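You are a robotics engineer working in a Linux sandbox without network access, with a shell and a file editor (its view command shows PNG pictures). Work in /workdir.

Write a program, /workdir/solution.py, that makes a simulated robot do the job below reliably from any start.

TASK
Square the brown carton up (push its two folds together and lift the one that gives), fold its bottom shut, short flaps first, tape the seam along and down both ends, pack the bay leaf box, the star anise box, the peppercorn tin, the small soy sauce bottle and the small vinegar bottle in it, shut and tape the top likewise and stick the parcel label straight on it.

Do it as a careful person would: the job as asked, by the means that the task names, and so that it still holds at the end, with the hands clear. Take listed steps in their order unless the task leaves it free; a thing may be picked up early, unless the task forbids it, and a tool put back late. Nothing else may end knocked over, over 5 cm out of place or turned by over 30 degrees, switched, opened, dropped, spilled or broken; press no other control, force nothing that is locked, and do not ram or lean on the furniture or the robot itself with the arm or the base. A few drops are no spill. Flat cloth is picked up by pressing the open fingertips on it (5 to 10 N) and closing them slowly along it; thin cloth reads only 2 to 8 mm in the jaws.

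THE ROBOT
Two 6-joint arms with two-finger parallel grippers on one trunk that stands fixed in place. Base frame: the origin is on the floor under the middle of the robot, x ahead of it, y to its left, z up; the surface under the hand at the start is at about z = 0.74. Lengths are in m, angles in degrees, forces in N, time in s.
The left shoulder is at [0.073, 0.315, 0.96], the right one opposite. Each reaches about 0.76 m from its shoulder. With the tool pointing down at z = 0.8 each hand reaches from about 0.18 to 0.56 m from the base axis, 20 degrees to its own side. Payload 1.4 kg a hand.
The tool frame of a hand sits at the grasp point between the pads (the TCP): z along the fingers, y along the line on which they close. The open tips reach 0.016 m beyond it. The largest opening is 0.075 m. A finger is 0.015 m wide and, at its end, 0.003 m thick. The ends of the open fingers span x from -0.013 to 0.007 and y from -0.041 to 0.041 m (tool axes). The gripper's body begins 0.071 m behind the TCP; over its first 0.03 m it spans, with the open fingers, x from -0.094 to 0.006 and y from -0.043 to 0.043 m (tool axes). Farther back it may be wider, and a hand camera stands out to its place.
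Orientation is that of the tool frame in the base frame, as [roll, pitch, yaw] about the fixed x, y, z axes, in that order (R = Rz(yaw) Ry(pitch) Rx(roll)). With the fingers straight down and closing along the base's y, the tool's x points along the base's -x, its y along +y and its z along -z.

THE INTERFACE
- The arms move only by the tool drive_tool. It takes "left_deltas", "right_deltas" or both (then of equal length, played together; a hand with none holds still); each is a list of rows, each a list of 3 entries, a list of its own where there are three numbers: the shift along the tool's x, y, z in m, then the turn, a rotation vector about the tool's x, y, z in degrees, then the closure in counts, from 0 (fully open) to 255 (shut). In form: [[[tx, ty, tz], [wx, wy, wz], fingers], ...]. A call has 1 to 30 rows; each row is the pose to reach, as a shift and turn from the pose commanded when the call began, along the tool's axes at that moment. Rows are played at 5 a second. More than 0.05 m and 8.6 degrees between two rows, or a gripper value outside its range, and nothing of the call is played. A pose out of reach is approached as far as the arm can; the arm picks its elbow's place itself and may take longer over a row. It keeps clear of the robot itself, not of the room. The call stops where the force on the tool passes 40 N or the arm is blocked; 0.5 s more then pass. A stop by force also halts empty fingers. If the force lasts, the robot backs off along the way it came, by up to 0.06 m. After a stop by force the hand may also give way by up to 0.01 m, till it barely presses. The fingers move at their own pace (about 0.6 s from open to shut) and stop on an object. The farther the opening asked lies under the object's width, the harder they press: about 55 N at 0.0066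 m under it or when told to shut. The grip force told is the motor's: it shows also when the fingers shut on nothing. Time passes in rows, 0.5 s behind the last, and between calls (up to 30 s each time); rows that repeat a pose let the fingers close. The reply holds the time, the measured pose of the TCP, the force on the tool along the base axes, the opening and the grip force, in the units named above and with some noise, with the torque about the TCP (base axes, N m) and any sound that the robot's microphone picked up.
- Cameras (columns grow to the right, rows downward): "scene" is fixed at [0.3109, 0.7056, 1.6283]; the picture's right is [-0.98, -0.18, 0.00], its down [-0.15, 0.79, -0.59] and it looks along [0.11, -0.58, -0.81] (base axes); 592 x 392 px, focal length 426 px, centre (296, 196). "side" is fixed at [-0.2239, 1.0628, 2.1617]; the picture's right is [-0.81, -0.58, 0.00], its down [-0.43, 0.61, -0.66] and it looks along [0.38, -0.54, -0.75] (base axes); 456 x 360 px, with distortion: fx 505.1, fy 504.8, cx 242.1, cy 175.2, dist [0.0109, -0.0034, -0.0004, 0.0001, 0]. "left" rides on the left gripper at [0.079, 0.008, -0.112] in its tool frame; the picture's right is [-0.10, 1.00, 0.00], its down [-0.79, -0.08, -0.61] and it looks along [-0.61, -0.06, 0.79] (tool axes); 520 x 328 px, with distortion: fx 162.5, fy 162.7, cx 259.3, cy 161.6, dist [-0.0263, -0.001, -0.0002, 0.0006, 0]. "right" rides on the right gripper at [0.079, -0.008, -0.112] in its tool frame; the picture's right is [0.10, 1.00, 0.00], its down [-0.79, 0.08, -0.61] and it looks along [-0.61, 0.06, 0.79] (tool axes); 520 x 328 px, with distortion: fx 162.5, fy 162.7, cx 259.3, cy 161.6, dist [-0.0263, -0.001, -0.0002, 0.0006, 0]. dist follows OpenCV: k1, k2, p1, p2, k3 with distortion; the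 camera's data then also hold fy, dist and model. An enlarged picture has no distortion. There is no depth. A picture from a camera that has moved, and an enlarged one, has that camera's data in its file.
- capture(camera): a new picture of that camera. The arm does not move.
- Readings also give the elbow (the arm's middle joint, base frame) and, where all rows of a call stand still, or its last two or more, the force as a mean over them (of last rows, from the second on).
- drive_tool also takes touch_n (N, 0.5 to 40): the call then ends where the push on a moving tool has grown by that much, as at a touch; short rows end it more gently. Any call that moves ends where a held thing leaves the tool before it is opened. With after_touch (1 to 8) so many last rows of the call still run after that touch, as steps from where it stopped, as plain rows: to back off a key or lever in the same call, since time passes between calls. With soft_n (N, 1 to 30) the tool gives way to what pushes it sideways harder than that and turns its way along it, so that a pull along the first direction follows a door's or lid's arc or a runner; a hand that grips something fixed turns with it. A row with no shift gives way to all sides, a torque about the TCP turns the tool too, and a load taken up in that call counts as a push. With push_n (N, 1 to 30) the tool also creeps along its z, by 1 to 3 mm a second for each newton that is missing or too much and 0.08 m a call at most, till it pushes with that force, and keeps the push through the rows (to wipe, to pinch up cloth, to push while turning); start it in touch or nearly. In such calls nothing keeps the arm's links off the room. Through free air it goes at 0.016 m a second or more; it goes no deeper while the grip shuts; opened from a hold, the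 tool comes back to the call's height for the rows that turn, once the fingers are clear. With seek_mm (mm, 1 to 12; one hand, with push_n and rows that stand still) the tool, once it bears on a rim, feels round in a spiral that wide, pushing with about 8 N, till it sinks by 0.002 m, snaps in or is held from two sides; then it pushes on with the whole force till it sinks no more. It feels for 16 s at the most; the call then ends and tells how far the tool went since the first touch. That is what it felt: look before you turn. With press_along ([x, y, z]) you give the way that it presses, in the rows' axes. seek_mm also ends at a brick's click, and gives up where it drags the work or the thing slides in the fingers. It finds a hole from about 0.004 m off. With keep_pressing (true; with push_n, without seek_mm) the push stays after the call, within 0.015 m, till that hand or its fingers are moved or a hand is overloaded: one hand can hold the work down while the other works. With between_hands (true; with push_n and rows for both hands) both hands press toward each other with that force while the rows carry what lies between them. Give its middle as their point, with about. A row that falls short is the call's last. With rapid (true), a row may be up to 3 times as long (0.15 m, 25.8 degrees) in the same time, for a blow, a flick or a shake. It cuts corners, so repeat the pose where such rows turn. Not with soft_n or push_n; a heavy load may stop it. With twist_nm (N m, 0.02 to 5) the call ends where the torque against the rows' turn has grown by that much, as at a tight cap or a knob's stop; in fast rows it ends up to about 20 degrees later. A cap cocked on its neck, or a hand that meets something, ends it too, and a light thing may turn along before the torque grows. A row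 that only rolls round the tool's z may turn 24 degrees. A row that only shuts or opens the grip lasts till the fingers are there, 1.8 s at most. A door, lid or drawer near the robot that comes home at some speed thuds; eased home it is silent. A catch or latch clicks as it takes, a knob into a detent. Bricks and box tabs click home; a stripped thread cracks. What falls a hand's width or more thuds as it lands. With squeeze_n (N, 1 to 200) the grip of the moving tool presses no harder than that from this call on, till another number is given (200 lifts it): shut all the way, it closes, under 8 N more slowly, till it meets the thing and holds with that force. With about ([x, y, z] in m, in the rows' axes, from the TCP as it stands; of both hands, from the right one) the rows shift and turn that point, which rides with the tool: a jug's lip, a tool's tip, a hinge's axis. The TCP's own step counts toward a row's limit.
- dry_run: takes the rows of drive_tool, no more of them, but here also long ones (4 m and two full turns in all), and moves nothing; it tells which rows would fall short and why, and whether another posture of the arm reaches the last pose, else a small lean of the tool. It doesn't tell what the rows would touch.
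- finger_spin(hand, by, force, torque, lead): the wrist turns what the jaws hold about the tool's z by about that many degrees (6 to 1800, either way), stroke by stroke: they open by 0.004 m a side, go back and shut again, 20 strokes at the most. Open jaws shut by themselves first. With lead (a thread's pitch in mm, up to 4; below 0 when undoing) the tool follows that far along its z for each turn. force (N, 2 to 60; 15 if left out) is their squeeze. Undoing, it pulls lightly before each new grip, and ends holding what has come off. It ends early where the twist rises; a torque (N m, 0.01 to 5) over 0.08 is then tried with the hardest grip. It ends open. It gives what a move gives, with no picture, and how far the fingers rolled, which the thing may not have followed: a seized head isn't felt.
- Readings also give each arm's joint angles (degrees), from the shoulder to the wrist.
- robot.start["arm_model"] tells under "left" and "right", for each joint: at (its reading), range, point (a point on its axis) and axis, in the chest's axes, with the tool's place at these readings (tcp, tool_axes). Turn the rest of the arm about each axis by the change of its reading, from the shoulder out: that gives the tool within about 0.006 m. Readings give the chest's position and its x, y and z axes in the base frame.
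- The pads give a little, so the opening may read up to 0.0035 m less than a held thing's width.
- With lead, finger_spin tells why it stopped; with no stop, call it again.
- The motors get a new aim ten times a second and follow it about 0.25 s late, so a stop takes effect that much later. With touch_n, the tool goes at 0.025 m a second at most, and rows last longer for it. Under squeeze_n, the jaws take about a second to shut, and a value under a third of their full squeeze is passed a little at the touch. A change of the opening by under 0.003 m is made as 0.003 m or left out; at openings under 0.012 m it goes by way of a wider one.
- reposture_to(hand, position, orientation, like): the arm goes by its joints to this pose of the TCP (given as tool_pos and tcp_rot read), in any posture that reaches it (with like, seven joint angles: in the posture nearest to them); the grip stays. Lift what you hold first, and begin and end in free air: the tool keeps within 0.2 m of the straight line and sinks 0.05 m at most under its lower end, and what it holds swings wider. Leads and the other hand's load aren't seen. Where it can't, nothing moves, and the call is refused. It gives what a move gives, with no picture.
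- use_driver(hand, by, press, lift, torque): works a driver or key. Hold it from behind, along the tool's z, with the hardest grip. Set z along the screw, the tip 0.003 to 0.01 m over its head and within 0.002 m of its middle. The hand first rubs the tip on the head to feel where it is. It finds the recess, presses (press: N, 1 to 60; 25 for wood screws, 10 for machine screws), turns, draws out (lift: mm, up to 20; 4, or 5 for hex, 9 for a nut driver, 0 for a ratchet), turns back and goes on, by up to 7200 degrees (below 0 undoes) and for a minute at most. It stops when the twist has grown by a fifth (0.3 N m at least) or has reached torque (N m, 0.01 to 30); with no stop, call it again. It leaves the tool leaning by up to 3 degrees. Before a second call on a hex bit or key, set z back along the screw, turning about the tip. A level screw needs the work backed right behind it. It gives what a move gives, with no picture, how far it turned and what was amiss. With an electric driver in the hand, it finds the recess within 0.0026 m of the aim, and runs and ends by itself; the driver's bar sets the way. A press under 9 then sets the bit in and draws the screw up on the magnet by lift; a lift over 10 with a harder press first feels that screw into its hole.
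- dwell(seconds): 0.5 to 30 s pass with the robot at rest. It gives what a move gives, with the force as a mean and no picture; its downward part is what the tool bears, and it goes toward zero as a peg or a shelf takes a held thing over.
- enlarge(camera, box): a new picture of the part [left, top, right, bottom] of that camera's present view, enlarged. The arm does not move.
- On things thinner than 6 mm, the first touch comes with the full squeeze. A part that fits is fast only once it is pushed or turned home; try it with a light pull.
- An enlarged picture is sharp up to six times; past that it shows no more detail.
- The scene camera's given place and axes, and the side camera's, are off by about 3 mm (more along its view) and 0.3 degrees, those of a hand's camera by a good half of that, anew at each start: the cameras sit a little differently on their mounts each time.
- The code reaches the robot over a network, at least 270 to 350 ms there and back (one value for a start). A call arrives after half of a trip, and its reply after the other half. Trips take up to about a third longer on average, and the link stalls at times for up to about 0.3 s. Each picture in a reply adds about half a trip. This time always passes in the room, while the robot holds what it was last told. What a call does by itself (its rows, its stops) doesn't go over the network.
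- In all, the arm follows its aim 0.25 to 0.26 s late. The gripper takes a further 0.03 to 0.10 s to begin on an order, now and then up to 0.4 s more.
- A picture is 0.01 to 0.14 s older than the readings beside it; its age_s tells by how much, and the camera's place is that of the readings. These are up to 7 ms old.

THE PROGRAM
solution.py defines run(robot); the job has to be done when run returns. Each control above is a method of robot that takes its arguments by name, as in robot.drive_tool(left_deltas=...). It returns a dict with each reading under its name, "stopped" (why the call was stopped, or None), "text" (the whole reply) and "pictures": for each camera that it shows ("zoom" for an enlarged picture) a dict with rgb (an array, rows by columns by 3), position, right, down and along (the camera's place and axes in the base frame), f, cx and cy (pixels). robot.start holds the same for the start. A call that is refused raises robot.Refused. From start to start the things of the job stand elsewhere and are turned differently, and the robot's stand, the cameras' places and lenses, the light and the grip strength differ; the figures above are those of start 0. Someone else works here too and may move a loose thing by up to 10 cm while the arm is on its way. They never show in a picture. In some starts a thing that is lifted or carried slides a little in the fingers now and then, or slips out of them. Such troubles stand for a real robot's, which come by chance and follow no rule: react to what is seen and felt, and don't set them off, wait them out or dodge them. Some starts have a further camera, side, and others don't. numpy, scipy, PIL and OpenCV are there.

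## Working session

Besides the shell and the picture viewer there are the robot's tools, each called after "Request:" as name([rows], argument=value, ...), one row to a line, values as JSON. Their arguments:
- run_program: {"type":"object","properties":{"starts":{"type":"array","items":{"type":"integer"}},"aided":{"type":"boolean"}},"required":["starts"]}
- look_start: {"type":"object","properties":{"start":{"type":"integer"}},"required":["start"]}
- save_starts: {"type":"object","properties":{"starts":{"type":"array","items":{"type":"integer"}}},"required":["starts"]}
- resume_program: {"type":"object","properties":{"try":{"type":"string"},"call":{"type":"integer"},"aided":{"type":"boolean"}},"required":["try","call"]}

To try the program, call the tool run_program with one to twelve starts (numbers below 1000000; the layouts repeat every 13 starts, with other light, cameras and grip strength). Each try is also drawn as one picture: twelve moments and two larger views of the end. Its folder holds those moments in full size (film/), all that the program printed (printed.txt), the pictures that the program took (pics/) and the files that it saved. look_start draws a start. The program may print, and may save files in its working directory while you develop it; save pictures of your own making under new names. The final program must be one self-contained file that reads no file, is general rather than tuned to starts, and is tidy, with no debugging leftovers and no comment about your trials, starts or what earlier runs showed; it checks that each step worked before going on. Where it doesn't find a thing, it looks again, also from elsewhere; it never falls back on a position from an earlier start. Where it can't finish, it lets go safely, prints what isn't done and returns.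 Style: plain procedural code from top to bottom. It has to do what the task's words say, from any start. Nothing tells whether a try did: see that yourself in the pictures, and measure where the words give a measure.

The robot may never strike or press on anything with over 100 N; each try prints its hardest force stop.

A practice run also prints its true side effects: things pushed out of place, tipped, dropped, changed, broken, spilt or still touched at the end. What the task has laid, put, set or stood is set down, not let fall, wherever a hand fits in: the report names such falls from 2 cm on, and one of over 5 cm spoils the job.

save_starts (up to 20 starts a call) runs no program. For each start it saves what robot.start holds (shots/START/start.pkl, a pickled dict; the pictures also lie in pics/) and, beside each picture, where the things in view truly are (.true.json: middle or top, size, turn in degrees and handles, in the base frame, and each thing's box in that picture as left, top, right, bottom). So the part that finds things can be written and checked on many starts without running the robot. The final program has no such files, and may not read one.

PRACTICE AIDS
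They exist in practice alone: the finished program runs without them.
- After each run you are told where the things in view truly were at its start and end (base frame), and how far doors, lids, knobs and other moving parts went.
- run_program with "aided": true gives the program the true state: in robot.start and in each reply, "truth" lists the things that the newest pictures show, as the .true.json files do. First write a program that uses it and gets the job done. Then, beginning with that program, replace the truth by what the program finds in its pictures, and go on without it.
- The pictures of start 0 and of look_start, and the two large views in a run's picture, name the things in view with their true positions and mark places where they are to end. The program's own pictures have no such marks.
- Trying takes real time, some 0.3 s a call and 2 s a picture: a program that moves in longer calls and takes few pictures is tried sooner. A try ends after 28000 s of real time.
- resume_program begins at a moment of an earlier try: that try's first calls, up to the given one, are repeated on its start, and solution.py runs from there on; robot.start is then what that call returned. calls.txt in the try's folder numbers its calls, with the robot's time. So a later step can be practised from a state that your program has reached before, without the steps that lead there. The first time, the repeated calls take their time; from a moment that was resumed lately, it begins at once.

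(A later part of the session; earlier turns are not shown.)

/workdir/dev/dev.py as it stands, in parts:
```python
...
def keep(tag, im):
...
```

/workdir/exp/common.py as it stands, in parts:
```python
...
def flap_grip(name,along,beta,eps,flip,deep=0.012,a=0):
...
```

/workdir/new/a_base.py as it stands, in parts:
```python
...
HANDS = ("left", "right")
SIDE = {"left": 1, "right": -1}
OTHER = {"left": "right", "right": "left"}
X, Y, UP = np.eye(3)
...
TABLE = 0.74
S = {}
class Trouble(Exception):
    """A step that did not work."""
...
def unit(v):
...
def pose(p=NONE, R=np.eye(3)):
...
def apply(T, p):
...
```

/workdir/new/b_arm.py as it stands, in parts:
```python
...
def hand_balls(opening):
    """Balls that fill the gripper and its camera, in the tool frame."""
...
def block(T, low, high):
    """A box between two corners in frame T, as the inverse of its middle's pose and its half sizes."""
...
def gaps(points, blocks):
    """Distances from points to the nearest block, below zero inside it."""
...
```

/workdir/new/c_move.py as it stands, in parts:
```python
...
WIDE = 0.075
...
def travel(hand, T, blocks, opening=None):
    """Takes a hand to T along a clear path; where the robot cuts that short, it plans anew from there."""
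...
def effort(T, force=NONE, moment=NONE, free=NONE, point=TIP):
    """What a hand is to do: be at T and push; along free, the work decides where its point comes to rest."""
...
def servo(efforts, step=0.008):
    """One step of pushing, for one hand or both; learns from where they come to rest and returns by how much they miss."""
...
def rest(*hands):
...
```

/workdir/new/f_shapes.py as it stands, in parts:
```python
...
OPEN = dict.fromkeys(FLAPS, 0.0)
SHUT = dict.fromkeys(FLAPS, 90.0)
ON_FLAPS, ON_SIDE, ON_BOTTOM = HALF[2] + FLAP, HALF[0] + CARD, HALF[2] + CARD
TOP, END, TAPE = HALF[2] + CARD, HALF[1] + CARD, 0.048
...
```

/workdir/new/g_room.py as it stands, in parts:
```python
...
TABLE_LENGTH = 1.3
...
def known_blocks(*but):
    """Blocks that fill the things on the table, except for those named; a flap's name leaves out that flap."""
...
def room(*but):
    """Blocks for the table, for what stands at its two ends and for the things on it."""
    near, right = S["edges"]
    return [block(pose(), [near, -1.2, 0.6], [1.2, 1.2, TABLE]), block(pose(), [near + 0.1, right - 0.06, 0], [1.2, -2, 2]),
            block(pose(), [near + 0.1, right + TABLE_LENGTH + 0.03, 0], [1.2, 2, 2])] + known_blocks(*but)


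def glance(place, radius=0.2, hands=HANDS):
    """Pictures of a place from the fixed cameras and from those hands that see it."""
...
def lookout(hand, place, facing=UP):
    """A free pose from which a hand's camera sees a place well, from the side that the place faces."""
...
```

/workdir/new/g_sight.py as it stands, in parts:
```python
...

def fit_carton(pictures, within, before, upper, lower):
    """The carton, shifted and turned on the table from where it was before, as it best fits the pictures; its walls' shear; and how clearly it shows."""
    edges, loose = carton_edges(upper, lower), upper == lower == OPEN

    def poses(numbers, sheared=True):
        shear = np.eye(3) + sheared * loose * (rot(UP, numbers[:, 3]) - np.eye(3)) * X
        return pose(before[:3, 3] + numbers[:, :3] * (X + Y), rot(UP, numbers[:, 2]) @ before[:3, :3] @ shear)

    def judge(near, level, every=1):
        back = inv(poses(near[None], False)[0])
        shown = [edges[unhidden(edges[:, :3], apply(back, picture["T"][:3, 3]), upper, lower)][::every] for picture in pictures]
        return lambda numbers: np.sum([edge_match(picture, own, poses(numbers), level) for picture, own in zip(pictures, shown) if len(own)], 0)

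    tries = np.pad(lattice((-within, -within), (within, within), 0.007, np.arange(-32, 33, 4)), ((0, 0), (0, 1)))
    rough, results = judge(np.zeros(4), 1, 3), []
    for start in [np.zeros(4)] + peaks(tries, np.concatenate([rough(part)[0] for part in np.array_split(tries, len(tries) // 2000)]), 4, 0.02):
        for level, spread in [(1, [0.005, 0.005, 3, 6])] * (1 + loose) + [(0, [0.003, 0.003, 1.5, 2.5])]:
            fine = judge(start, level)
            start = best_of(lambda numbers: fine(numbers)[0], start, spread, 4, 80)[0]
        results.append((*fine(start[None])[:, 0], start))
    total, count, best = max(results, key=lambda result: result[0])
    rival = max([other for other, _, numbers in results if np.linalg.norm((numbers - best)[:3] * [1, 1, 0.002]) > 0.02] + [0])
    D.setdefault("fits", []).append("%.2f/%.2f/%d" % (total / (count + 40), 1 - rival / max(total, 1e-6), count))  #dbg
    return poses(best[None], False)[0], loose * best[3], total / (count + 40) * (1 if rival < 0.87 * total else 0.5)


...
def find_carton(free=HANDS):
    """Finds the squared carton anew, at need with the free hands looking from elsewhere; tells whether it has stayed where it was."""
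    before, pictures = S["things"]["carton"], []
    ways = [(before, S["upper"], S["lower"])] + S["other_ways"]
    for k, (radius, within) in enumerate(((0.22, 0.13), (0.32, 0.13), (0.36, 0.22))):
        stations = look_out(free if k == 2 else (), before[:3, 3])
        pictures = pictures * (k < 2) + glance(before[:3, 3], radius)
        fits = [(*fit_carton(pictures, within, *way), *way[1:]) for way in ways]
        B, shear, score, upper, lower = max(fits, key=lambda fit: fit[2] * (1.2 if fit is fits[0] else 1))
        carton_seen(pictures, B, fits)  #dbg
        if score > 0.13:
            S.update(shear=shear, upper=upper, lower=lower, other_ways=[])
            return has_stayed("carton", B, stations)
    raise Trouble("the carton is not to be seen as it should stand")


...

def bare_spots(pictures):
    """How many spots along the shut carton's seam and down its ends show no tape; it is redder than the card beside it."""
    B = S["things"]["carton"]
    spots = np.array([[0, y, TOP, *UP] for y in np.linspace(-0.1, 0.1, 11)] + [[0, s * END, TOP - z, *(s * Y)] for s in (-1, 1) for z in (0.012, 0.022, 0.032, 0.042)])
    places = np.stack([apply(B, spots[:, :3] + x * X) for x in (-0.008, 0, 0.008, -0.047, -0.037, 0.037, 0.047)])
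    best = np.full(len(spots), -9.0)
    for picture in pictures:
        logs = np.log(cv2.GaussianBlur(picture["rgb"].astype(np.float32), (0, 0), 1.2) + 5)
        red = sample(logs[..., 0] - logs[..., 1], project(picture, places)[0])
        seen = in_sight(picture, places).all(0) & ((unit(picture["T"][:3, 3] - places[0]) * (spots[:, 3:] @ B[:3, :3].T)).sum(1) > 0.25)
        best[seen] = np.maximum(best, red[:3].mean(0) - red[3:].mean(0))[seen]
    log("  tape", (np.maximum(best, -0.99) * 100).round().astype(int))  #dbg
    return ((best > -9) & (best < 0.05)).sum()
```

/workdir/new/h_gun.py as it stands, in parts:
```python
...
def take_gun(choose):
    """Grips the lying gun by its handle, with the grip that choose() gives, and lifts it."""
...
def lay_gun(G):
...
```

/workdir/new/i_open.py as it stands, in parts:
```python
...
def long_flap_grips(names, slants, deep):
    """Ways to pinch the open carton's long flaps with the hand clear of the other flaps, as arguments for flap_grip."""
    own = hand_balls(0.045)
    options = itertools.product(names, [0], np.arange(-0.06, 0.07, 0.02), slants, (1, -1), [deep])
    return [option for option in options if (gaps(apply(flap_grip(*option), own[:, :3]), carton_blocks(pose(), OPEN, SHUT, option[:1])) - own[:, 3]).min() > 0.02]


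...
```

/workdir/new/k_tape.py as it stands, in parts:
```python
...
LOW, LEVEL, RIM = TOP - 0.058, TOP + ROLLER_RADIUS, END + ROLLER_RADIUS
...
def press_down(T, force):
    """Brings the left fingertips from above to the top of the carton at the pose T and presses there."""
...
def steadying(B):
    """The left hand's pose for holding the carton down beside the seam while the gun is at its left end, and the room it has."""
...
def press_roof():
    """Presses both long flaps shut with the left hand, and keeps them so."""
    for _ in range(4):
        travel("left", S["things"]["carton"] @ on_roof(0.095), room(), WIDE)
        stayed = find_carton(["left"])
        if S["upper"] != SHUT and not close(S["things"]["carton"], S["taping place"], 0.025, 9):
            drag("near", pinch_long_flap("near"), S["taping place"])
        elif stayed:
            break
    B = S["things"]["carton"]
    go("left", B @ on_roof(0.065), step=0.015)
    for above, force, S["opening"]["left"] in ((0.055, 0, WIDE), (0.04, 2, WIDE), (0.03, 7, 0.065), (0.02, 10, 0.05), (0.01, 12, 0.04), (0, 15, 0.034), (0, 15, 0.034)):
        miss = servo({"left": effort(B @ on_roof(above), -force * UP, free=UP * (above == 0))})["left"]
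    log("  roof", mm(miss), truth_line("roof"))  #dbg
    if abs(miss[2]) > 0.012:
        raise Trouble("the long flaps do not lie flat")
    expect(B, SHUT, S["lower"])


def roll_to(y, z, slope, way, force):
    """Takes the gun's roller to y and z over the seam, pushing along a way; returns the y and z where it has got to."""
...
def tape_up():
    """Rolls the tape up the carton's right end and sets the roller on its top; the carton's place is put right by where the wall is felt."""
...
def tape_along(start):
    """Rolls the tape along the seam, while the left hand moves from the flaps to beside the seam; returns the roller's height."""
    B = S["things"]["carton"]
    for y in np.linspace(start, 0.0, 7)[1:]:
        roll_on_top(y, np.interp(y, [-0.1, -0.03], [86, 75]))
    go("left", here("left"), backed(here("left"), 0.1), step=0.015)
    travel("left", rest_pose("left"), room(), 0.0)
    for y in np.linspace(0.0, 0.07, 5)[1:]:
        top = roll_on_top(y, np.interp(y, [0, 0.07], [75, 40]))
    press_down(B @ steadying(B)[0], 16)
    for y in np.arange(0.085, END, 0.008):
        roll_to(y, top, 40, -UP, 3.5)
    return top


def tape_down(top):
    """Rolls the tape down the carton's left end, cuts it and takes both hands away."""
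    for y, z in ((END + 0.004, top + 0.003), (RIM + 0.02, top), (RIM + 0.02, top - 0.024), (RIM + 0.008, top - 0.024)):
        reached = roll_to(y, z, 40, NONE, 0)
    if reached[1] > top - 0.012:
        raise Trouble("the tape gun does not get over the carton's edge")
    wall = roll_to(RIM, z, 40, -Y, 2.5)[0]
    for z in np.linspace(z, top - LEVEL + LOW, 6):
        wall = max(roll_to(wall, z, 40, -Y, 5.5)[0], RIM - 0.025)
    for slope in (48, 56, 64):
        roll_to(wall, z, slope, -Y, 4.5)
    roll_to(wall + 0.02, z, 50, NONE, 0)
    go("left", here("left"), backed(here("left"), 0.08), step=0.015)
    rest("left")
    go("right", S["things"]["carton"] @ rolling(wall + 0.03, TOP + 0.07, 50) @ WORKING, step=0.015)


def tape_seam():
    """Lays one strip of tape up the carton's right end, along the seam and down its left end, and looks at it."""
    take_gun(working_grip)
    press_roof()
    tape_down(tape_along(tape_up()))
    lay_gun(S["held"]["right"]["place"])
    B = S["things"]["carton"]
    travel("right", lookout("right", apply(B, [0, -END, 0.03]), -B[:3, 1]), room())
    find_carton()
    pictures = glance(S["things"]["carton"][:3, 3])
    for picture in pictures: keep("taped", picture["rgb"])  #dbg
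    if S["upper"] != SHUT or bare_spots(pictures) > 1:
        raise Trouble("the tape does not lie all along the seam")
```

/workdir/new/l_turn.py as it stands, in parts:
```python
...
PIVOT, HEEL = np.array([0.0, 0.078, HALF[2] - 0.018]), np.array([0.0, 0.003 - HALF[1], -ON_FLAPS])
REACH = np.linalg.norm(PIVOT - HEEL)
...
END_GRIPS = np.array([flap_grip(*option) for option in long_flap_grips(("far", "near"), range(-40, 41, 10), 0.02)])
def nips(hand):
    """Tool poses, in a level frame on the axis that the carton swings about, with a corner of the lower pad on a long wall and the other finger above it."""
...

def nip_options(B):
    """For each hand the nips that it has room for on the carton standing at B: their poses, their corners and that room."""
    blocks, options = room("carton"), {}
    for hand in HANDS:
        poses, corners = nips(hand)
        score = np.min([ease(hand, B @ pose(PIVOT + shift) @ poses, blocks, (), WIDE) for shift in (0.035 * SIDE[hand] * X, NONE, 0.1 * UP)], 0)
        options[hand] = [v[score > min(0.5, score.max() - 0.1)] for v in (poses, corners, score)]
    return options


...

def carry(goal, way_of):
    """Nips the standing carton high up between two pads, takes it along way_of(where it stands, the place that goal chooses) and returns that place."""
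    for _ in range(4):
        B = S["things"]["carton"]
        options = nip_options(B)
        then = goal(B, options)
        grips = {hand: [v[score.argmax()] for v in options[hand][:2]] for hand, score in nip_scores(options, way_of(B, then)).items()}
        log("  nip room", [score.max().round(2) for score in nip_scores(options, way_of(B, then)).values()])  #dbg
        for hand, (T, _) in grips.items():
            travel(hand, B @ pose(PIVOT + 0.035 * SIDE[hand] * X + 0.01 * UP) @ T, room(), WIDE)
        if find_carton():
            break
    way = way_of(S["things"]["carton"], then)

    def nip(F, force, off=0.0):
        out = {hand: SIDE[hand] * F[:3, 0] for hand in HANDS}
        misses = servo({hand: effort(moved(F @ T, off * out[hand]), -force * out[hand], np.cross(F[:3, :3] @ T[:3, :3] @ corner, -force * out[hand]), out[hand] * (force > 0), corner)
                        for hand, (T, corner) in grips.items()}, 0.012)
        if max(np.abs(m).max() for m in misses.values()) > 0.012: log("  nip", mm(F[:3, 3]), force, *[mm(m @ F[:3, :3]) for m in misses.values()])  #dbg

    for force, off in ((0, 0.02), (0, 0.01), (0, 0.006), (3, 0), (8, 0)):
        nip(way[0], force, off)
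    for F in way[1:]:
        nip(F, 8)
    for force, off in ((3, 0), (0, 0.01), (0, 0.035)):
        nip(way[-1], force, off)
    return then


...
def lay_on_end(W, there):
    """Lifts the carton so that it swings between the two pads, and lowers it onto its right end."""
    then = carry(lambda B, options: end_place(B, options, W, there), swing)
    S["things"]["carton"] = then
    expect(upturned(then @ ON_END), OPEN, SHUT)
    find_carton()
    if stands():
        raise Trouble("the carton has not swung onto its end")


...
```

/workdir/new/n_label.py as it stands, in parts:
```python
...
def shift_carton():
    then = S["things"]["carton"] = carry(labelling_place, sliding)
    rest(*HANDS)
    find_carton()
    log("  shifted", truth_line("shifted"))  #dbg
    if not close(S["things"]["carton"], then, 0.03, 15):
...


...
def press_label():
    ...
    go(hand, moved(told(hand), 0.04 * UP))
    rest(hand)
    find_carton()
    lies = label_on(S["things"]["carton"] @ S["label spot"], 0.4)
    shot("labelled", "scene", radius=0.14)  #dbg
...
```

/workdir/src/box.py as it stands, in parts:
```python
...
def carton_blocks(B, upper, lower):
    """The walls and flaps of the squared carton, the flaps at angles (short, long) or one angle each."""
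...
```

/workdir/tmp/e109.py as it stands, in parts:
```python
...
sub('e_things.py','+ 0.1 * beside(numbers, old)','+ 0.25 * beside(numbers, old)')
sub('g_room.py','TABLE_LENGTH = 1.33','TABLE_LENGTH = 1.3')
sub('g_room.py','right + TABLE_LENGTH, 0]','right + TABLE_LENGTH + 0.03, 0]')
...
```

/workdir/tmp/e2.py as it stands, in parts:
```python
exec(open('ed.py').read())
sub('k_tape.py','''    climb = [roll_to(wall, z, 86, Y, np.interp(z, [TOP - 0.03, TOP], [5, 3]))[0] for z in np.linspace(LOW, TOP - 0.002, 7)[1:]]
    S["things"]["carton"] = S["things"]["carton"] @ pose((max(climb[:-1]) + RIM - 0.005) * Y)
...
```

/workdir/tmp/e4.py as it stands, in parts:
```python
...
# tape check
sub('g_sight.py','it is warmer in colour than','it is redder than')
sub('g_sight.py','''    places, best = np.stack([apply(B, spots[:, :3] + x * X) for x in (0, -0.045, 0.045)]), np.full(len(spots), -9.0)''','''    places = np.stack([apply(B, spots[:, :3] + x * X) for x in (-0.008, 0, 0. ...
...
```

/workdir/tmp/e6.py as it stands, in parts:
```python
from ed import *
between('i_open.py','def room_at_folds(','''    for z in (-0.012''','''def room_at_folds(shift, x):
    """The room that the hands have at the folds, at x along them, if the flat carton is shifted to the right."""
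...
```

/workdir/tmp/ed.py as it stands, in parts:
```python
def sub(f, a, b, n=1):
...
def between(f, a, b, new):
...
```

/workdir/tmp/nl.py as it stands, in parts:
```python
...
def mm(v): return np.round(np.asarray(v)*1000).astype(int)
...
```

View /workdir/tmp/mont.jpg

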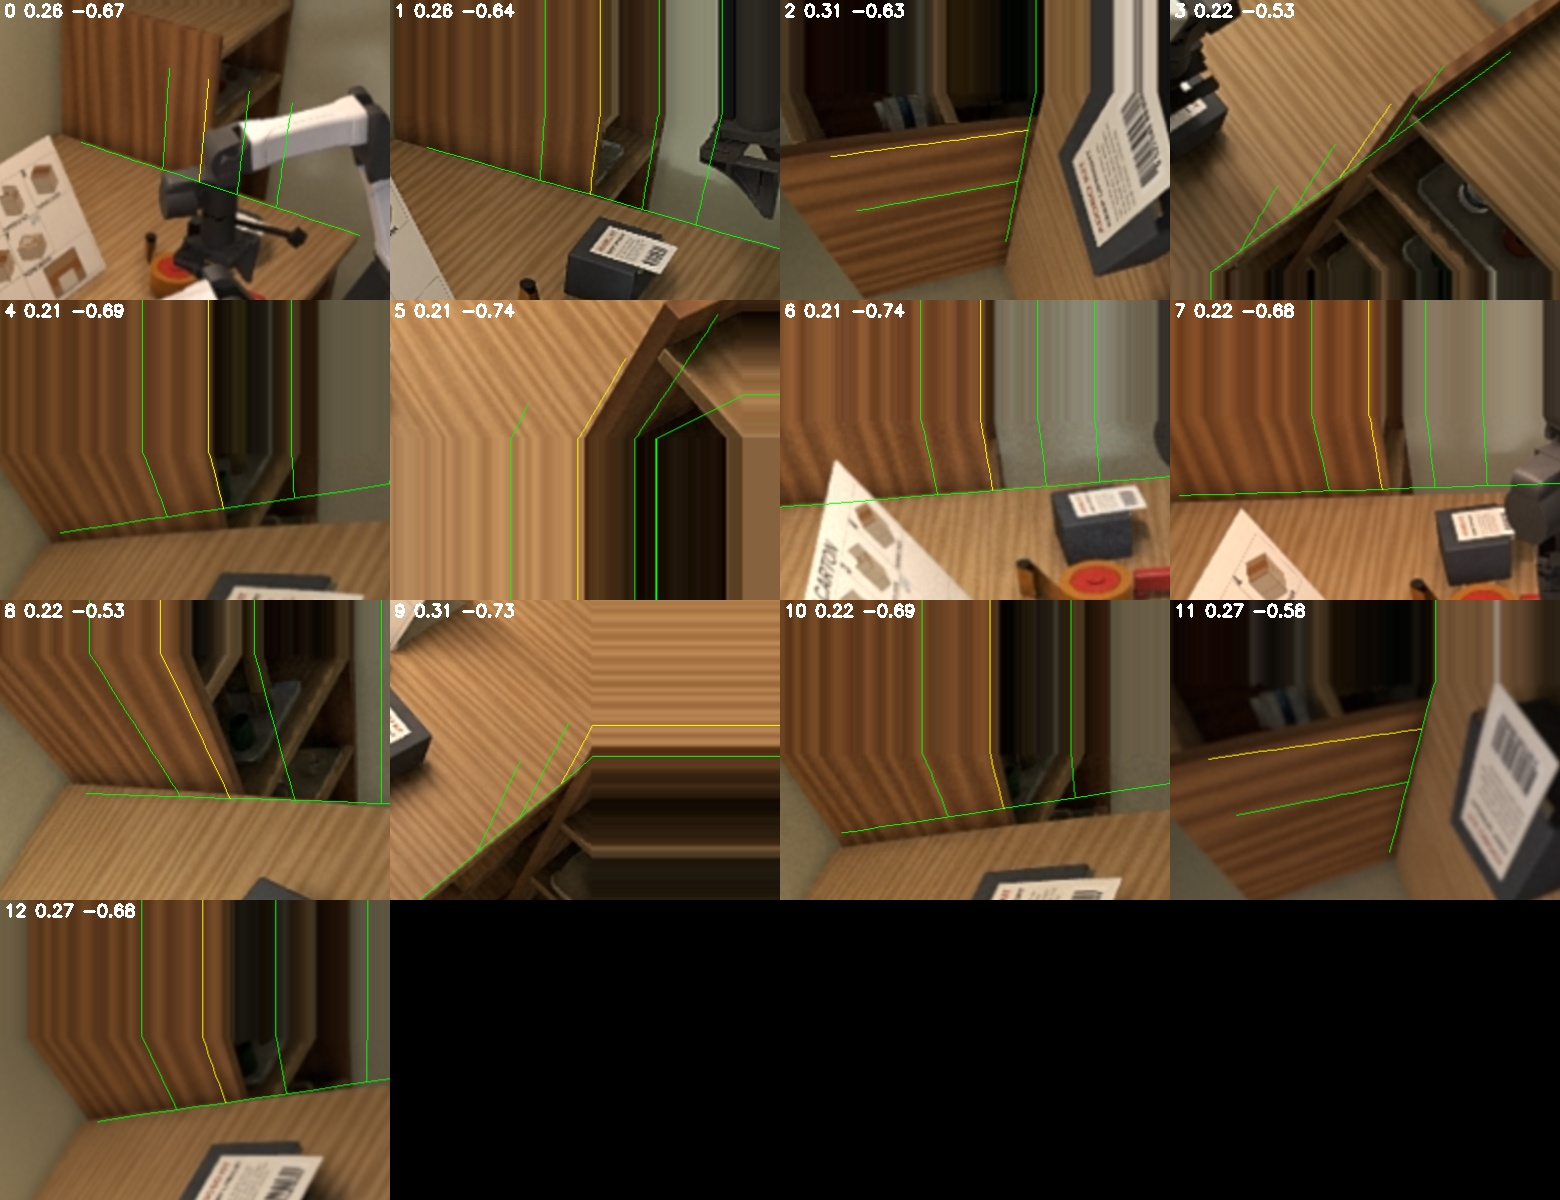

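```bash
cd /workdir && cp -r new new_bak107 && grep -h "^tape \[" runs/10[347]_start*/log.txt | awk '{gsub(/[][]/,""); for(i=2;i<=12;i++) if($i<15 && $i>-90) printf "%d:%d ", i-2,$i}' ; echo; cat tmp/ed.py; cat > tmp/e1.py <<'E'
from ed import *
sub('g_room.py','''    """Blocks for the table, for what stands at its two ends and for the things on it."""
    near, right = S["edges"]
    return [block(pose(), [near, -1.2, 0.6], [1.2, 1.2, TABLE]), block(pose(), [near + 0.1, right - 0.06, 0], [1.2, -2, 2]),
            block(pose(), [near + 0.1, right + TABLE_LENGTH + 0.03, 0], [1.2, 2, 2])] + known_blocks(*but)''',
'''    """Blocks for the table, for the shelves at its two ends and for the things on it."""
    near, right = S["edges"]
    return [block(pose(), [near, -1.2, 0.6], [1.2, 1.2, TABLE]), block(pose(), [near + 0.34, right + 0.025, 0], [1.2, -2, 2]),
            block(pose(), [near + 0.1, right - 0.06, 0], [1.2, -2, 2]), block(pose(), [near + 0.1, right + TABLE_LENGTH + 0.03, 0], [1.2, 2, 2])] + known_blocks(*but)''')
sub('i_open.py','''    """Ways to pinch the open carton's long flaps with the hand clear of the other flaps, as arguments for flap_grip."""
    own = hand_balls(0.045)
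    options = itertools.product(names, [0], np.arange(-0.06, 0.07, 0.02), slants, (1, -1), [deep])
    return [option for option in options if (gaps(apply(flap_grip(*option), own[:, :3]), carton_blocks(pose(), OPEN, SHUT, option[:1])) - own[:, 3]).min() > 0.02]
''','''    """Ways to pinch the open carton's long flaps with the fingers clear of the other flaps and the gripper's body clear of all, as arguments for flap_grip."""
    own = hand_balls(0.045)

    def clear(option, balls, but):
        return (gaps(apply(flap_grip(*option), balls[:, :3]), carton_blocks(pose(), OPEN, SHUT, but)) - balls[:, 3]).min()

    options = itertools.product(names, [0], np.arange(-0.06, 0.07, 0.02), slants, (1, -1), [deep])
    return [option for option in options if clear(option, own, option[:1]) > 0.02 and clear(option, own[own[:, 2] < -0.07], ()) > 0.006]
''')
# taping
sub('k_tape.py','''    for above, force, S["opening"]["left"] in ((0.055, 0, WIDE), (0.04, 2, WIDE), (0.03, 7, 0.065), (0.02, 10, 0.05), (0.01, 12, 0.04), (0, 15, 0.034), (0, 15, 0.034)):
''','''    shutting = [(0.04, 2, WIDE), (0.03, 7, 0.065), (0.02, 10, 0.05), (0.01, 12, 0.04)] if S["upper"] != SHUT else [(0.012, 0, 0.034), (0, 6, 0.034)]
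    for above, force, S["opening"]["left"] in [(0.055, 0, WIDE), *shutting, (0, 15, 0.034), (0, 15, 0.034)]:
''')
sub('k_tape.py','''    """Rolls the tape along the seam, while the left hand moves from the flaps to beside the seam; returns the roller's height."""''',
'''    """Rolls the tape along the seam, while the left hand moves from the flaps to beside the seam; returns the roller's height and that hand's pose."""''')
sub('k_tape.py','''    press_down(B @ steadying(B)[0], 16)
    for y in np.arange(0.085, END, 0.008):
        roll_to(y, top, 40, -UP, 3.5)
    return top


def tape_down(top):''','''    steady = B @ steadying(B)[0]
    press_down(steady, 16)
    for y, force in ((0.085, 6), (0.093, 6), (0.101, 5.5), (0.109, 3.5)):
        roll_to(y, top, 40, -UP, force)
    return top, steady


def tape_down(top, steady):''')
sub('k_tape.py','''    for z in np.linspace(z, top - LEVEL + LOW, 6):
        wall = max(roll_to(wall, z, 40, -Y, 5.5)[0], RIM - 0.025)
''','''    servo({"left": effort(steady, 3.5 * S["things"]["carton"][:3, 1] - 16 * UP, free=UP)})
    for z in np.linspace(z, top - LEVEL + LOW, 6):
        wall = max(roll_to(wall, z, 40, -Y, 6.5)[0], RIM - 0.025)
''')
between('k_tape.py','def tape_seam():',None,'''def look_at_tape():
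    """Looks at the shut carton's right end and, for as long as some of the tape does not show, from elsewhere; tells whether none is missing."""
    pictures = []
    for hand, place, facing in (("right", [0, -END, 0.03], -Y), ("left", [0, 0.04, TOP], unit(Y + UP)), ("right", [0, -0.04, TOP], UP)):
        B = S["things"]["carton"]
        rest(OTHER[hand])
        travel(hand, lookout(hand, apply(B, place), B[:3, :3] @ facing), room())
        if not pictures:
            find_carton()
        pictures += glance(S["things"]["carton"][:3, 3])
        for picture in pictures[-3:]: keep("taped", picture["rgb"])  #dbg
        shows = tape_shows(pictures)
        if shows.min() > 0:
            break
    return S["upper"] == SHUT and shows.min() >= 0


def tape_seam():
    """Lays one strip of tape up the carton's right end, along the seam and down its left end, and looks at it."""
    take_gun(working_grip)
    press_roof()
    tape_down(*tape_along(tape_up()))
    lay_gun(S["held"]["right"]["place"])
    if not look_at_tape():
        raise Trouble("the tape does not lie all along the seam")


''')
sub('g_sight.py','''def bare_spots(pictures):
    """How many spots along the shut carton's seam and down its ends show no tape; it is redder than the card beside it."""''',
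'''def tape_shows(pictures):
    """For spots along the shut carton's seam and down its ends: 1 if they show tape, which is redder than the card beside it, -1 if they are bare, 0 if unseen."""''')
sub('g_sight.py','''    return ((best > -9) & (best < 0.05)).sum()''','''    return np.where(best > np.where(spots[:, 5] > 0, 0.085, 0.04), 1, -1) * (best > -9)''')
sub('g_sight.py','''def fit_carton(pictures, within, before, upper, lower):''','''def fit_carton(pictures, within, turn, before, upper, lower):''')
sub('g_sight.py','np.arange(-32, 33, 4))','np.arange(-turn, turn + 1, 4))')
sub('g_sight.py','''    for k, (radius, within) in enumerate(((0.22, 0.13), (0.32, 0.13), (0.36, 0.22))):''','''    for k, (radius, within, turn) in enumerate(((0.22, 0.13, 32), (0.32, 0.13, 64), (0.36, 0.2, 88))):''')
sub('g_sight.py','fit_carton(pictures, within, *way)','fit_carton(pictures, within, turn, *way)')
E
cd tmp && python3 e1.py; cd ..; tail -22 new/k_tape.py | head -8; grep -n "PIVOT" new/*.py | cut -c1-170; grep -n "bare_spots\|fit_carton" -r tmp/*.py dev x | head
```

```text
9:9 10:2 0:12 10:4 9:12 10:5 10:5 10:2 2:2 3:4 3:3 0:13 0:13 10:12 
def sub(f, a, b, n=1):
    f = '/workdir/' + (f if '/' in f else 'new/' + f); s = open(f).read()
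    assert s.count(a) >= 1 and (n == 0 or s.count(a) == n), (f, s.count(a), a[:70])
    open(f, 'w').write(s.replace(a, b))
def between(f, a, b, new):
    f = '/workdir/' + (f if '/' in f else 'new/' + f); s = open(f).read()
    i = s.index(a); j = len(s) if b is None else s.index(b, i + 1)
    open(f, 'w').write(s[:i] + new + s[j:])
        rest(OTHER[hand])
        travel(hand, lookout(hand, apply(B, place), B[:3, :3] @ facing), room())
        if not pictures:
            find_carton()
        pictures += glance(S["things"]["carton"][:3, 3])
        for picture in pictures[-3:]: keep("taped", picture["rgb"])  #dbg
        shows = tape_shows(pictures)
        if shows.min() > 0:
new/k_tape.py:42:    needs += [(hand, pose(PIVOT + 0.035 * SIDE[hand] * X) @ nips(hand)[0][::2], WIDE, None) for hand in HANDS]
new/l_turn.py:3:PIVOT, HEEL = np.array([0.0, 0.078, HALF[2] - 0.018]), np.array([0.0, 0.003 - HALF[1], -ON_FLAPS])
new/l_turn.py:4:REACH = np.linalg.norm(PIVOT - HEEL)
new/l_turn.py:12:    swept = [block(pose(NONE, rot(X, angle)) @ pose(-PIVOT), [-ON_SIDE, -END, -ON_FLAPS], [ON_SIDE, END, TOP]) for angle in range(0, 91, 15)]
new/l_turn.py:25:    first, heel = B @ pose(PIVOT), apply(then @ ON_END, HEEL) * (X + Y) + TABLE * UP
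new/l_turn.py:26:    arc = [pose(heel + REACH * (cos(a) * UP - sin(a) * then[:3, 1]), then[:3, :3]) for a in np.linspace(0, math.degrees(math.acos((PIVOT[1] + END - 0.004
new/l_turn.py:56:        score = np.min([ease(hand, B @ pose(PIVOT + shift) @ poses, blocks, (), WIDE) for shift in (0.035 * SIDE[hand] * X, NONE, 0.1 * UP)], 0)
new/l_turn.py:76:            travel(hand, B @ pose(PIVOT + 0.035 * SIDE[hand] * X + 0.01 * UP) @ T, room(), WIDE)
new/n_label.py:53:    return [B @ pose(PIVOT)] + line(B @ pose(PIVOT), then @ pose(PIVOT), 0.02, 5.0)
new/n_label.py:63:    needs += [(hand, pose(PIVOT + 0.035 * SIDE[hand] * X) @ nip_choice[hand][0], WIDE, None) for hand in HANDS]
tmp/e1.py:78:sub('g_sight.py','''def bare_spots(pictures):
tmp/e1.py:83:sub('g_sight.py','''def fit_carton(pictures, within, before, upper, lower):''','''def fit_carton(pictures, within, turn, before, upper, lower):''')
tmp/e1.py:86:sub('g_sight.py','fit_carton(pictures, within, *way)','fit_carton(pictures, within, turn, *way)')
tmp/e2.py:102:sub('/workdir/tmp/fake.py'[9:],'def fit_carton(p,before,u,l)','def fit_carton(p,w,before,u,l)')
tmp/fake.py:16:bare_spots=lambda *a:0
tmp/fake.py:18:def fit_carton(p,w,before,u,l): return before,0.0,0.3
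tmp/keep_dry.py:1115:def fit_carton(pictures, before, upper, lower):
tmp/keep_dry.py:1148:        B, S["shear"], clear = fit_carton(pictures, before, S["upper"], S["lower"])
tmp/keep_dry.py:1157:def bare_spots(pictures):
tmp/keep_dry.py:1670:        if bare_spots(pictures) < 2:
```

```bash
cd /workdir && cat tmp/fake.py; cat > tmp/e1.py <<'E'
from ed import *
sub('k_tape.py','''        rest(OTHER[hand])
        travel(hand, lookout''','''        travel(hand, lookout''')
sub('k_tape.py','''        shows = tape_shows(pictures)
''','''        rest(hand)
        shows = tape_shows(pictures)
''')
sub('l_turn.py','''REACH = np.linalg.norm(PIVOT - HEEL)
''','''WAIST, REACH = PIVOT * [1, 0.2, 1], np.linalg.norm(PIVOT - HEEL)
''')
sub('l_turn.py','''def nip_options(B):
    """For each hand the nips that it has room for on the carton standing at B: their poses, their corners and that room."""''',
'''def nip_options(F):
    """For each hand the nips that it has room for on the carton, in the level frame F: their poses, their corners and that room."""''')
sub('l_turn.py','B @ pose(PIVOT + shift) @ poses','F @ pose(shift) @ poses')
sub('l_turn.py','''def carry(goal, way_of):
    """Nips the standing carton high up between two pads, takes it along way_of(where it stands, the place that goal chooses) and returns that place."""''',
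'''def carry(spot, goal, way_of):
    """Nips the standing carton between two pads beside a spot, takes it along way_of(where it stands, the place that goal chooses) and returns that place."""''')
sub('l_turn.py','options = nip_options(B)','options = nip_options(B @ pose(spot))')
sub('l_turn.py','B @ pose(PIVOT + 0.035 * SIDE[hand] * X + 0.01 * UP) @ T','B @ pose(spot + 0.035 * SIDE[hand] * X + 0.01 * UP) @ T')
sub('l_turn.py','carry(lambda B','carry(PIVOT, lambda B')
sub('n_label.py','carry(labelling_place','carry(WAIST, labelling_place')
sub('n_label.py','PIVOT','WAIST',0)
sub('k_tape.py','''    needs += [(hand, pose(PIVOT + 0.035 * SIDE[hand] * X) @ nips(hand)[0][::2], WIDE, None) for hand in HANDS]
''','''    needs += [(hand, pose((PIVOT if height == ON_FLAPS else WAIST) + 0.035 * SIDE[hand] * X) @ nips(hand)[0][::2], WIDE, None) for hand in HANDS]
''')
sub('tmp/fake.py','bare_spots=lambda *a:0','tape_shows=lambda *a:np.zeros(3)')
sub('tmp/fake.py','def fit_carton(p,w,before,u,l)','def fit_carton(p,w,t,before,u,l)')
E
cd tmp && python3 e1.py; cat > t18.py <<'E'
exec(open('/workdir/tmp/nl.py').read())
own=hand_balls(WIDE)
for hand in HANDS:
    P,_=nips(hand); bl=[block(pose(-WAIST),[-ON_SIDE,-END,-ON_FLAPS],[ON_SIDE,END,TOP])]
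    print(len(P),mm([ (gaps(apply(T,own[:,:3]),bl)-own[:,3])[own[:,2]<-0.03].min() for T in P]))
print(len(END_GRIPS),len(long_flap_grips(["far"], range(-60, 61, 15), 0.014)))
E
python3 t18.py; cd ..; (OMP_NUM_THREADS=1 python3 tmp/fake.py 0 1 2 3 4 5 6 > tmp/fa.txt 2>&1 & OMP_NUM_THREADS=1 python3 tmp/fake.py 7 8 9 10 11 12 > tmp/fb.txt 2>&1; wait); cat tmp/fa.txt tmp/fb.txt | cut -c1-330
```

```text
"""Kinematic run of the whole program: fake.py [-v] layouts..."""
import sys,traceback
exec(open('/workdir/tmp/nl.py').read())
exec(open('/workdir/new/z_run.py').read())
EDGES=pickle.load(open('/workdir/tmp/edges.pkl','rb'))
FROM,UPTO=next((map(int,a.split(':')) for a in sys.argv if ':' in a),(0,99)); os.makedirs('/workdir/tmp/fk',exist_ok=True); sys.stdout.reconfigure(line_buffering=True)
V='-v' in sys.argv; LOG=[]; D={'recent':{}}
def failed(*a): return True
def log(*a):
    s=" ".join(" ".join(str(x) for x in a).split()).replace("[ ","[")
    if V or s.startswith(('  staging','folds','place','parking','stand-up','nip room','end grip','take','staging','label grip','dab','travel','carry','over','end place')): LOG.append(s)
truth_line=said=true_roller=true_miss=lambda *a,**k:''
record_gun=record=shot=keep=after_call=carton_seen=after_look=lambda *a,**k:None
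pushing=lambda hand,T,*a:T
glance=lambda *a,**k:[]
bare_spots=lambda *a:0
solve_flaws=lambda *a:1
def fit_carton(p,w,before,u,l): return before,0.0,0.3
def search(name,*a,**k): return S['things'][name],True
def label_on(T,least): return None if least==0.45 else T
def goods_inside(*a): return True
def break_fold(ground,height,force):
    together({"left":[beside_fold("left",0.116,0.002)],"right":[beside_fold("right",-0.255,0.011)]},0.008); return "open",here('left'),here('right')
_roll=roll_to
def roll_to(y,z,slope,way,force):
    rim=END+ROLLER_RADIUS
    if way[2]<0 and y>rim: y,z=rim,z-0.01
    if way[1]>0 and z>TOP+0.012: y+=0.015
    return _roll(y,z,slope,way,force)
class Fake:
    Refused=KeyError
    def __init__(s,n):
        s.start=dict(pickle.load(open(f'/workdir/shots/{n}/start.pkl','rb')),pictures=0); s.r=dict(s.start,stopped=None,text='',time_s=0); s.calls=0; s.worst={}
        s.T={h:pose(s.r[h+'_tool_pos'],Rot.from_euler('xyz',s.r[h+'_tcp_rot'],degrees=True).as_matrix()) for h in HANDS}
    def reposture_to(s,**k): return dict(s.r)
    def dwell(s,seconds): s.r['time_s']+=seconds+0.35; s.calls+=1; return dict(s.r)
    def drive_tool(s,**k):
        st=[f.name for f in traceback.extract_stack()]; who=[x for x in st if x not in ('drive_tool','play','go','together','servo','settle','jaws','<lambda>','keep_heights','nip')]; who='/'.join(who[-2:] if who[-1] in('travel','pinch','let_flaps_go') else who[-1:])
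        P={}
        for h in HANDS:
            rows=k.get(h+'_deltas')
            if not rows: continue
            P[h]=np.array([s.T[h]@pose(r[0],Rot.from_rotvec(r[1],degrees=True).as_matrix()) for r in rows]); s.T[h]=P[h][-1]; n=len(rows)
            s.r[h+'_tool_pos']=s.T[h][:3,3]; s.r[h+'_tcp_rot']=Rot.from_matrix(s.T[h][:3,:3]).as_euler('xyz',degrees=True)
            w=WIDE*(1-rows[-1][2]/255)
            if 'squeeze_n' in k and w==0:
                f=sys._getframe()
                while f.f_code.co_name not in('take_gun','take_good','pinch','stand_up','take_label'): f=f.f_back
                w={'take_gun':0.0217,'take_label':0}.get(f.f_code.co_name,0.0028) if f.f_code.co_name!='take_good' else f.f_locals['wide']
            elif w==0 and 'travel' not in st[-3:] or w==0 and S['load'][h] is not None: w=s.r[h+'_grip_width']
            s.r[h+'_grip_width']=w
        if 'edges' in S:
            but=['carton']*('travel' not in st)+['gun']*('take_gun' in st or 'lay_gun' in st)+['label']*('take_label' in st)
            f=sys._getframe()
            while f:
                if f.f_code.co_name in('take_good','put_good'): but.append(f.f_locals['name'])
                f=f.f_back
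            if 'put_good' in st and 'entry' not in st: but+=list(GOODS) if S['upper'] and np.linalg.norm(s.T['left'][:2,3]-S['things']['carton'][:2,3])<0.12 else []
            bl=room(*but)[1:]
            for h,T in P.items():
                w=s.r[h+'_grip_width']; o=OTHER[h]
                for i in range(0,len(T),2) if o in P else [None]:
                    TT=T if i is None else T[i:i+1]; balls=outline(o,s.T[o] if i is None else P[o][i])
                    e=ease(h,TT,bl,balls,w,None,0.02,0.0); j=e.argmin()
                    if e[j]<s.worst.get(who,(0.3,))[0]: s.worst[who]=(round(float(e[j]),2),h,f'{j if i is None else i}/{len(T)}',why(h,TT[j],bl,balls,w).replace('  ',' '))
        s.r['time_s']+=0.2*n+0.85; s.calls+=1; return dict(s.r)
def fake_survey(n):
    TH=lay_things(n); TH['feeder']=TH['label']; S['things'].update(TH); S.update(edges=EDGES[n],upper=None,lower=None,survey=(0,0),whole={})
    t=LAY[n].get('goods tray'); g=[TH[k] for k in GOODS if k in TH]
    S['things']['tray']=placed(*t['centre'][:2],0.752,t['yaw']) if t else placed(*np.mean([x[:2,3] for x in g],0),0.752,yaw_of(g[0]))
    for h in HANDS: travel(h,rest_pose(h),[block(pose(),[0.2,-1,0.6],[1.2,1,0.85])])
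if __name__=='__main__':
  for n in [int(a) for a in sys.argv[1:] if a.isdigit()]:
    S.clear(); R=Fake(n); begin(R); print('== layout',n,[k for k in GOODS if k not in LAY[n]] or '')
    for i,(what,step) in enumerate(STEPS):
        if i<FROM: continue
        if i==FROM>0: st,R=pickle.load(open(f'/workdir/tmp/fk/{n}_{i}.pkl','rb')); S.update(st,robot=R,adrift={})
        if i>UPTO: break
        pickle.dump(({k:v for k,v in S.items() if k!='robot'},R),open(f'/workdir/tmp/fk/{n}_{i}.pkl','wb'))
        LOG.clear(); R.worst={}; t0,c0,p0=R.r['time_s'],R.calls,time.process_time()
        try: fake_survey(n) if i==0 else step()
        except Exception as e: print('  CRASH',i,repr(e),traceback.format_exc().split('\n')[-8:-2]); break
        finally:
            import re
            low=[l for l in LOG if V or l.startswith(('staging','travel')) or any(float(x)<0.45 for x in re.findall(r'(?:score |end place |room \[(?:np.float\d+\()?|\), np.float\d+\(|grip \w+ |stand-up.* |dab \w+ \d+ |label grip .*\] )(-?\d\.\d+)',l))]
            if low or R.worst or V: print(f' {i} t={R.r["time_s"]-t0:.0f} n={R.calls-c0} cpu={time.process_time()-p0:.0f}',' | '.join(low))
            for k,v in R.worst.items(): print('     !',k,*v)
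61 [31 34 33 32 29 35 34 13 36 22 15 12 39 40 39 23 18 14 42 42 41 28 39 31 26 42 43 34 30 45 45 39 28 43 42 26 31 45 45 30 34 36 13 39 40 39 15 22 41 42 42 14 18 23 31 32 33 34 34 35 36]
61 [31 34 33 32 36 35 34 13 36 22 15 39 40 39 23 18 14 42 42 41 28 39 31 26 42 43 34 30 45 45 39 28 43 42 26 31 45 45 30 34 36 13 39 40 39 12 15 22 41 42 42 14 18 23 31 32 33 34 34 35 29]
136 58
== layout 0 
 7 t=278 n=154 cpu=5 staging room 0.84 | staging [382 400] | staging room 0.84 | staging [407 425] | staging room 1.0 | staging [407 -100]
     ! take_good 0.08 left 0/2 q=[ -2. 64. 65. 12. 124. 35.] room=35 block6:2@[ 3 26 14] block10:72@link13 block3:154@[ 85  0 -119]
== layout 1 
 7 t=241 n=138 cpu=4 staging room 0.84 | staging [355 400] | staging room 0.84 | staging [355 400]
     ! take_good 0.07 left 3/4 q=[-13. 52. 84. 23. 55. -55.] room=53 block6:1@[ 3 38 14] block7:10@[-47 44 -29] block11:92@link13
== layout 2 
 2 t=180 n=33 cpu=1 
     ! feel_table -0.08 left 0/1 q=[ 7. 51. 95. 18. 78. 10.] room=65 block6:-2@[-47  8 -29] block8:21@[-80 31 -86] block9:52@[ -8 31 -86]
     ! break_fold 0.18 left 0/8 q=[ 7. 50. 95. 19. 78. 11.] room=65 block6:4@[-47  8 -29] block8:28@[-80 31 -86] block9:55@[ -8 31 -86]
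 7 t=258 n=138 cpu=5 staging room 1.0 | staging [503 550] | staging room 0.82 | staging [378 300]
     ! take_good 0.07 left 0/2 q=[ -7. 67. 55. 23. 112. 28.] room=25 block6:1@[ 3 26 14] block7:21@[-57 34 -40] block11:67@link13
 12 t=81 n=46 cpu=2 dab right 10 -0.03 | travel right room 0.12 4
     ! press_label 0.11 right 1/2 q=[ 42. 32. 86. 36. 105. 117.] room=1 block9:122@link13 ball2:164@[ 85  0 -119] ball1:183@[ 85  0 -119]
== layout 3 
 4 t=163 n=72 cpu=9 place [0.453 -0.035] 50 score 0.44
 7 t=253 n=138 cpu=4 staging room 0.85 | staging [413 325] | staging room 0.84 | staging [438 325]
     ! take_good 0.08 left 0/2 q=[-22. 61. 68. 11. 94.  5.] room=38 block6:2@[ 3 26 14] block7:20@[-57 34 -40] block11:75@link13
 8 t=161 n=72 cpu=6 place [0.503 -0.097] 10 score 0.4 | place [0.465 -0.097] 40 score 0.32
== layout 4 
 7 t=235 n=136 cpu=4 staging room 0.85 | staging [382 425] | staging room 0.84 | staging [407 475]
     ! take_good 0.07 left 3/4 q=[ 0. 54. 80.  8. 73. -21.] room=50 block6:1@[ 3 38 14] block7:10@[-47 44 -29] block3:62@[ -9 -38 14]
== layout 5 
 6 t=102 n=54 cpu=5 
     ! stand_from_end/pinch 0.29 right 2/6 q=[ 69. 22. 111. 68. 136. -61.] room=20 block15:6@[-80 31 -86] block16:119@link9 ball20:203@link1
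 7 t=196 n=104 cpu=4 
     ! take_good 0.08 left 0/2 q=[ -0. 60. 67. 36. 127. 63.] room=37 block6:2@[ 3 26 14] block7:22@[-57 34 -40] block11:79@link13
== layout 6 
 7 t=247 n=138 cpu=4 staging room 1.0 | staging [432 475] | staging room 0.84 | staging [382 425]
     ! take_good 0.07 left 0/2 q=[ 1. 53. 83.  8. 108. 23.] room=53 block6:1@[ 3 26 14] block7:21@[-57 34 -40] block11:90@link13
== layout 7 
 3 t=33 n=13 cpu=1 
     ! stand_up 0.29 right 0/6 q=[ 75. -19. 154. -4. 122. -43.] room=21 block15:6@[ -5 38 -62] block16:98@link0 ball20:271@[-76 38 -62]
 7 t=203 n=107 cpu=4 
     ! take_good 0.08 left 0/2 q=[ 9. 39. 107. 41. 130. 101.] room=17 block6:2@[ 3 26 14] block8:29@[-57 -34 -40] block7:75@[-28 -29 -8]
== layout 8 
 4 t=163 n=71 cpu=8 place [0.478 -0.135] 45 score 0.44
 5 t=174 n=85 cpu=11 travel left room -0.08 4
     ! tape_down -0.23 left 6/7 q=[16. 63. 27. 87. 42. 92.] room=-3 block12:71@link13 ball2:107@link5 ball1:110@link5
     ! rest/travel 0.05 left 0/24 q=[17. 61. 31. 85. 43. 90.] room=1 block19:60@[-9 2 14] block18:61@[-9 2 14] block13:65@[-9 2 14]
 6 t=107 n=56 cpu=6 end place 0.39
 7 t=266 n=142 cpu=5 staging room 0.85 | staging [401 325] | staging room 0.84 | staging [401 325]
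     ! take_good 0.07 left 3/4 q=[-12. 55. 75. 54. 130. 97.] room=21 block6:1@[ 3 -38 14] block8:22@[-57 -46 -40] block7:77@[-28 -41 -8]
 8 t=163 n=73 cpu=8 place [0.49 -0.11] 10 score 0.33 | place [0.478 -0.135] 45 score 0.44
 11 t=40 n=21 cpu=1 
     ! take_label -0.01 right 3/4 q=[-33. 28. 124. 37. 41. -11.] room=39 block4:-0@[-28 -20 -8] block7:17@[-16 -22 -20] block9:28@[ 85  0 -119]
== layout 9 
 7 t=236 n=136 cpu=4 staging room 0.83 | staging [378 400] | staging room 0.82 | staging [403 425]
     ! take_good 0.07 left 3/4 q=[ 7. 53. 84.  5. 79. -14.] room=54 block6:1@[ 3 38 14] block7:10@[-47 44 -29] block11:90@link13
== layout 10 
 2 t=177 n=32 cpu=1 
     ! feel_table 0.2 left 0/1 q=[ 18. 41. 117.  5. 81. 21.] room=58 block9:4@[ -8 31 -86] block6:6@[ -4 11 -49] block8:26@[-44 31 -86]
     ! break_fold 0.26 left 0/8 q=[ 18. 40. 117.  6. 81. 21.] room=58 block9:5@[ -8 31 -86] block6:12@[-28 10 -41] block8:31@[-44 31 -86]
 6 t=99 n=52 cpu=5 
     ! stand_from_end/pinch 0.29 right 2/6 q=[ 70. 22. 111. 68. 136. -61.] room=20 block15:6@[-80 31 -86] block16:119@link9 ball21:203@link1
 7 t=191 n=104 cpu=4 
     ! take_good 0.07 left 3/4 q=[ -4. 38. 108. 28. 130. 81.] room=37 block6:1@[ 3 -38 14] block10:114@link13 block3:132@[ 85  0 -119]
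== layout 11 
 7 t=187 n=104 cpu=4 
     ! take_good 0.08 left 0/2 q=[-39. 31. 124. -7. 64. -35.] room=51 block6:2@[ 3 -26 14] block8:29@[-57 -34 -40] block7:75@[-28 -29 -8]
== layout 12 
 7 t=224 n=122 cpu=4 staging room 0.81 | staging [332 525]
     ! take_good 0.07 left 3/4 q=[ -9. 43. 101.  8. 60. -43.] room=58 block6:1@[ 3 -38 14] block7:10@[-47 44 -29] block11:106@link13
```

```bash
cd /workdir && (OMP_NUM_THREADS=1 python3 tmp/fake.py -v 10:13 0 1 2 3 4 5 6 > tmp/fa.txt 2>&1 & OMP_NUM_THREADS=1 python3 tmp/fake.py -v 10:13 7 8 9 10 11 12 > tmp/fb.txt 2>&1; wait); cat tmp/fa.txt tmp/fb.txt | grep -oE "== layout [0-9]+|place \[[^|]*|nip room[^|]*|label grip[^|]*|dab [^|]*|carry grip[^|]*|! .*" | sed 's/np.float64//g' | tr '\n' ' ' | sed 's/== /\n/g' | cut -c1-300
```

```text
layout 0 place [0.515 -0.035] 90 score 0.69  nip room [(0.85), (0.91)]  label grip [45 1 32 180] 0.69 dab right 11 0.81 carry grip 1 score 0.81  
layout 1 place [0.465 -0.01 ] 90 score 0.68  nip room [(0.85), (0.91)]  label grip [15 1 32 180] 0.69 dab right 11 0.94 carry grip 0 score 0.8  
layout 2 place [0.515 0.065] 100 score 0.65  nip room [(0.73), (0.99)]  label grip [15 1 32 180] 0.77 dab right 10 -0.03  ! press_label 0.11 right 1/2 q=[ 42. 32. 86. 36. 105. 117.] room=1 block9:122@link13 ball2:164@[ 85  0 -119] ball1:183@[ 85  0 -119] carry grip 0 score 0.94  
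layout 3 place [0.44 0.04] 90 score 0.58  nip room [(0.65), (0.88)]  label grip [30 1 32 180] 0.74 dab left 10 0.88 carry grip 1 score 0.88  
layout 4 place [0.465 0.065] 90 score 0.65  nip room [(0.79), (0.86)]  label grip [30 1 32 180] 0.77 dab left 10 0.88 carry grip 2 score 0.93  
layout 5 place [0.44 -0.11] 110 score 0.61  nip room [(0.68), (0.72)]  label grip [-45 -1 24 180] 0.67 dab right 9 0.9 carry grip 5 score 0.86  
layout 6 place [0.44 0.04] 90 score 0.64  nip room [(0.79), (0.86)]  label grip [30 1 32 180] 0.74 dab left 10 0.87 carry grip 1 score 0.83  
layout 7 place [0.465 0.015] 80 score 0.58  nip room [(0.66), (0.82)]  label grip [30 1 32 180] 0.69 dab left 10 0.79 carry grip 2 score 0.99  
layout 8 place [0.44 0.09] 80 score 0.66  nip room [(0.74), (0.99)]  label grip [75 1 40 180] 0.66 ! take_label -0.01 right 3/4 q=[-33. 28. 124. 37. 41. -11.] room=39 block4:-0@[-28 -20 -8] block7:17@[-16 -22 -20] block9:28@[ 85  0 -119] dab left 10 1.0 carry grip 2 score 0.83  
layout 9 place [0.465 -0.01 ] 90 score 0.68  nip room [(0.76), (0.95)]  label grip [0 -1 32 180] 0.7 dab right 11 0.94 carry grip 0 score 0.88  
layout 10 place [0.44 -0.06] 110 score 0.59  nip room [(0.68), (0.72)]  label grip [15 1 32 180] 0.66 dab right 9 0.97 carry grip 2 score 0.99  
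layout 11 place [0.465 0.04 ] 90 score 0.67  nip room [(0.84), (0.89)]  label grip [30 1 32 180] 0.68 dab left 10 0.76 carry grip 1 score 0.88  
layout 12 place [0.465 -0.035] 90 score 0.61  nip room [(0.68), (0.78)]  label grip [15 1 32 180] 0.69 dab right 11 1.0 carry grip 0 score 0.87  
```

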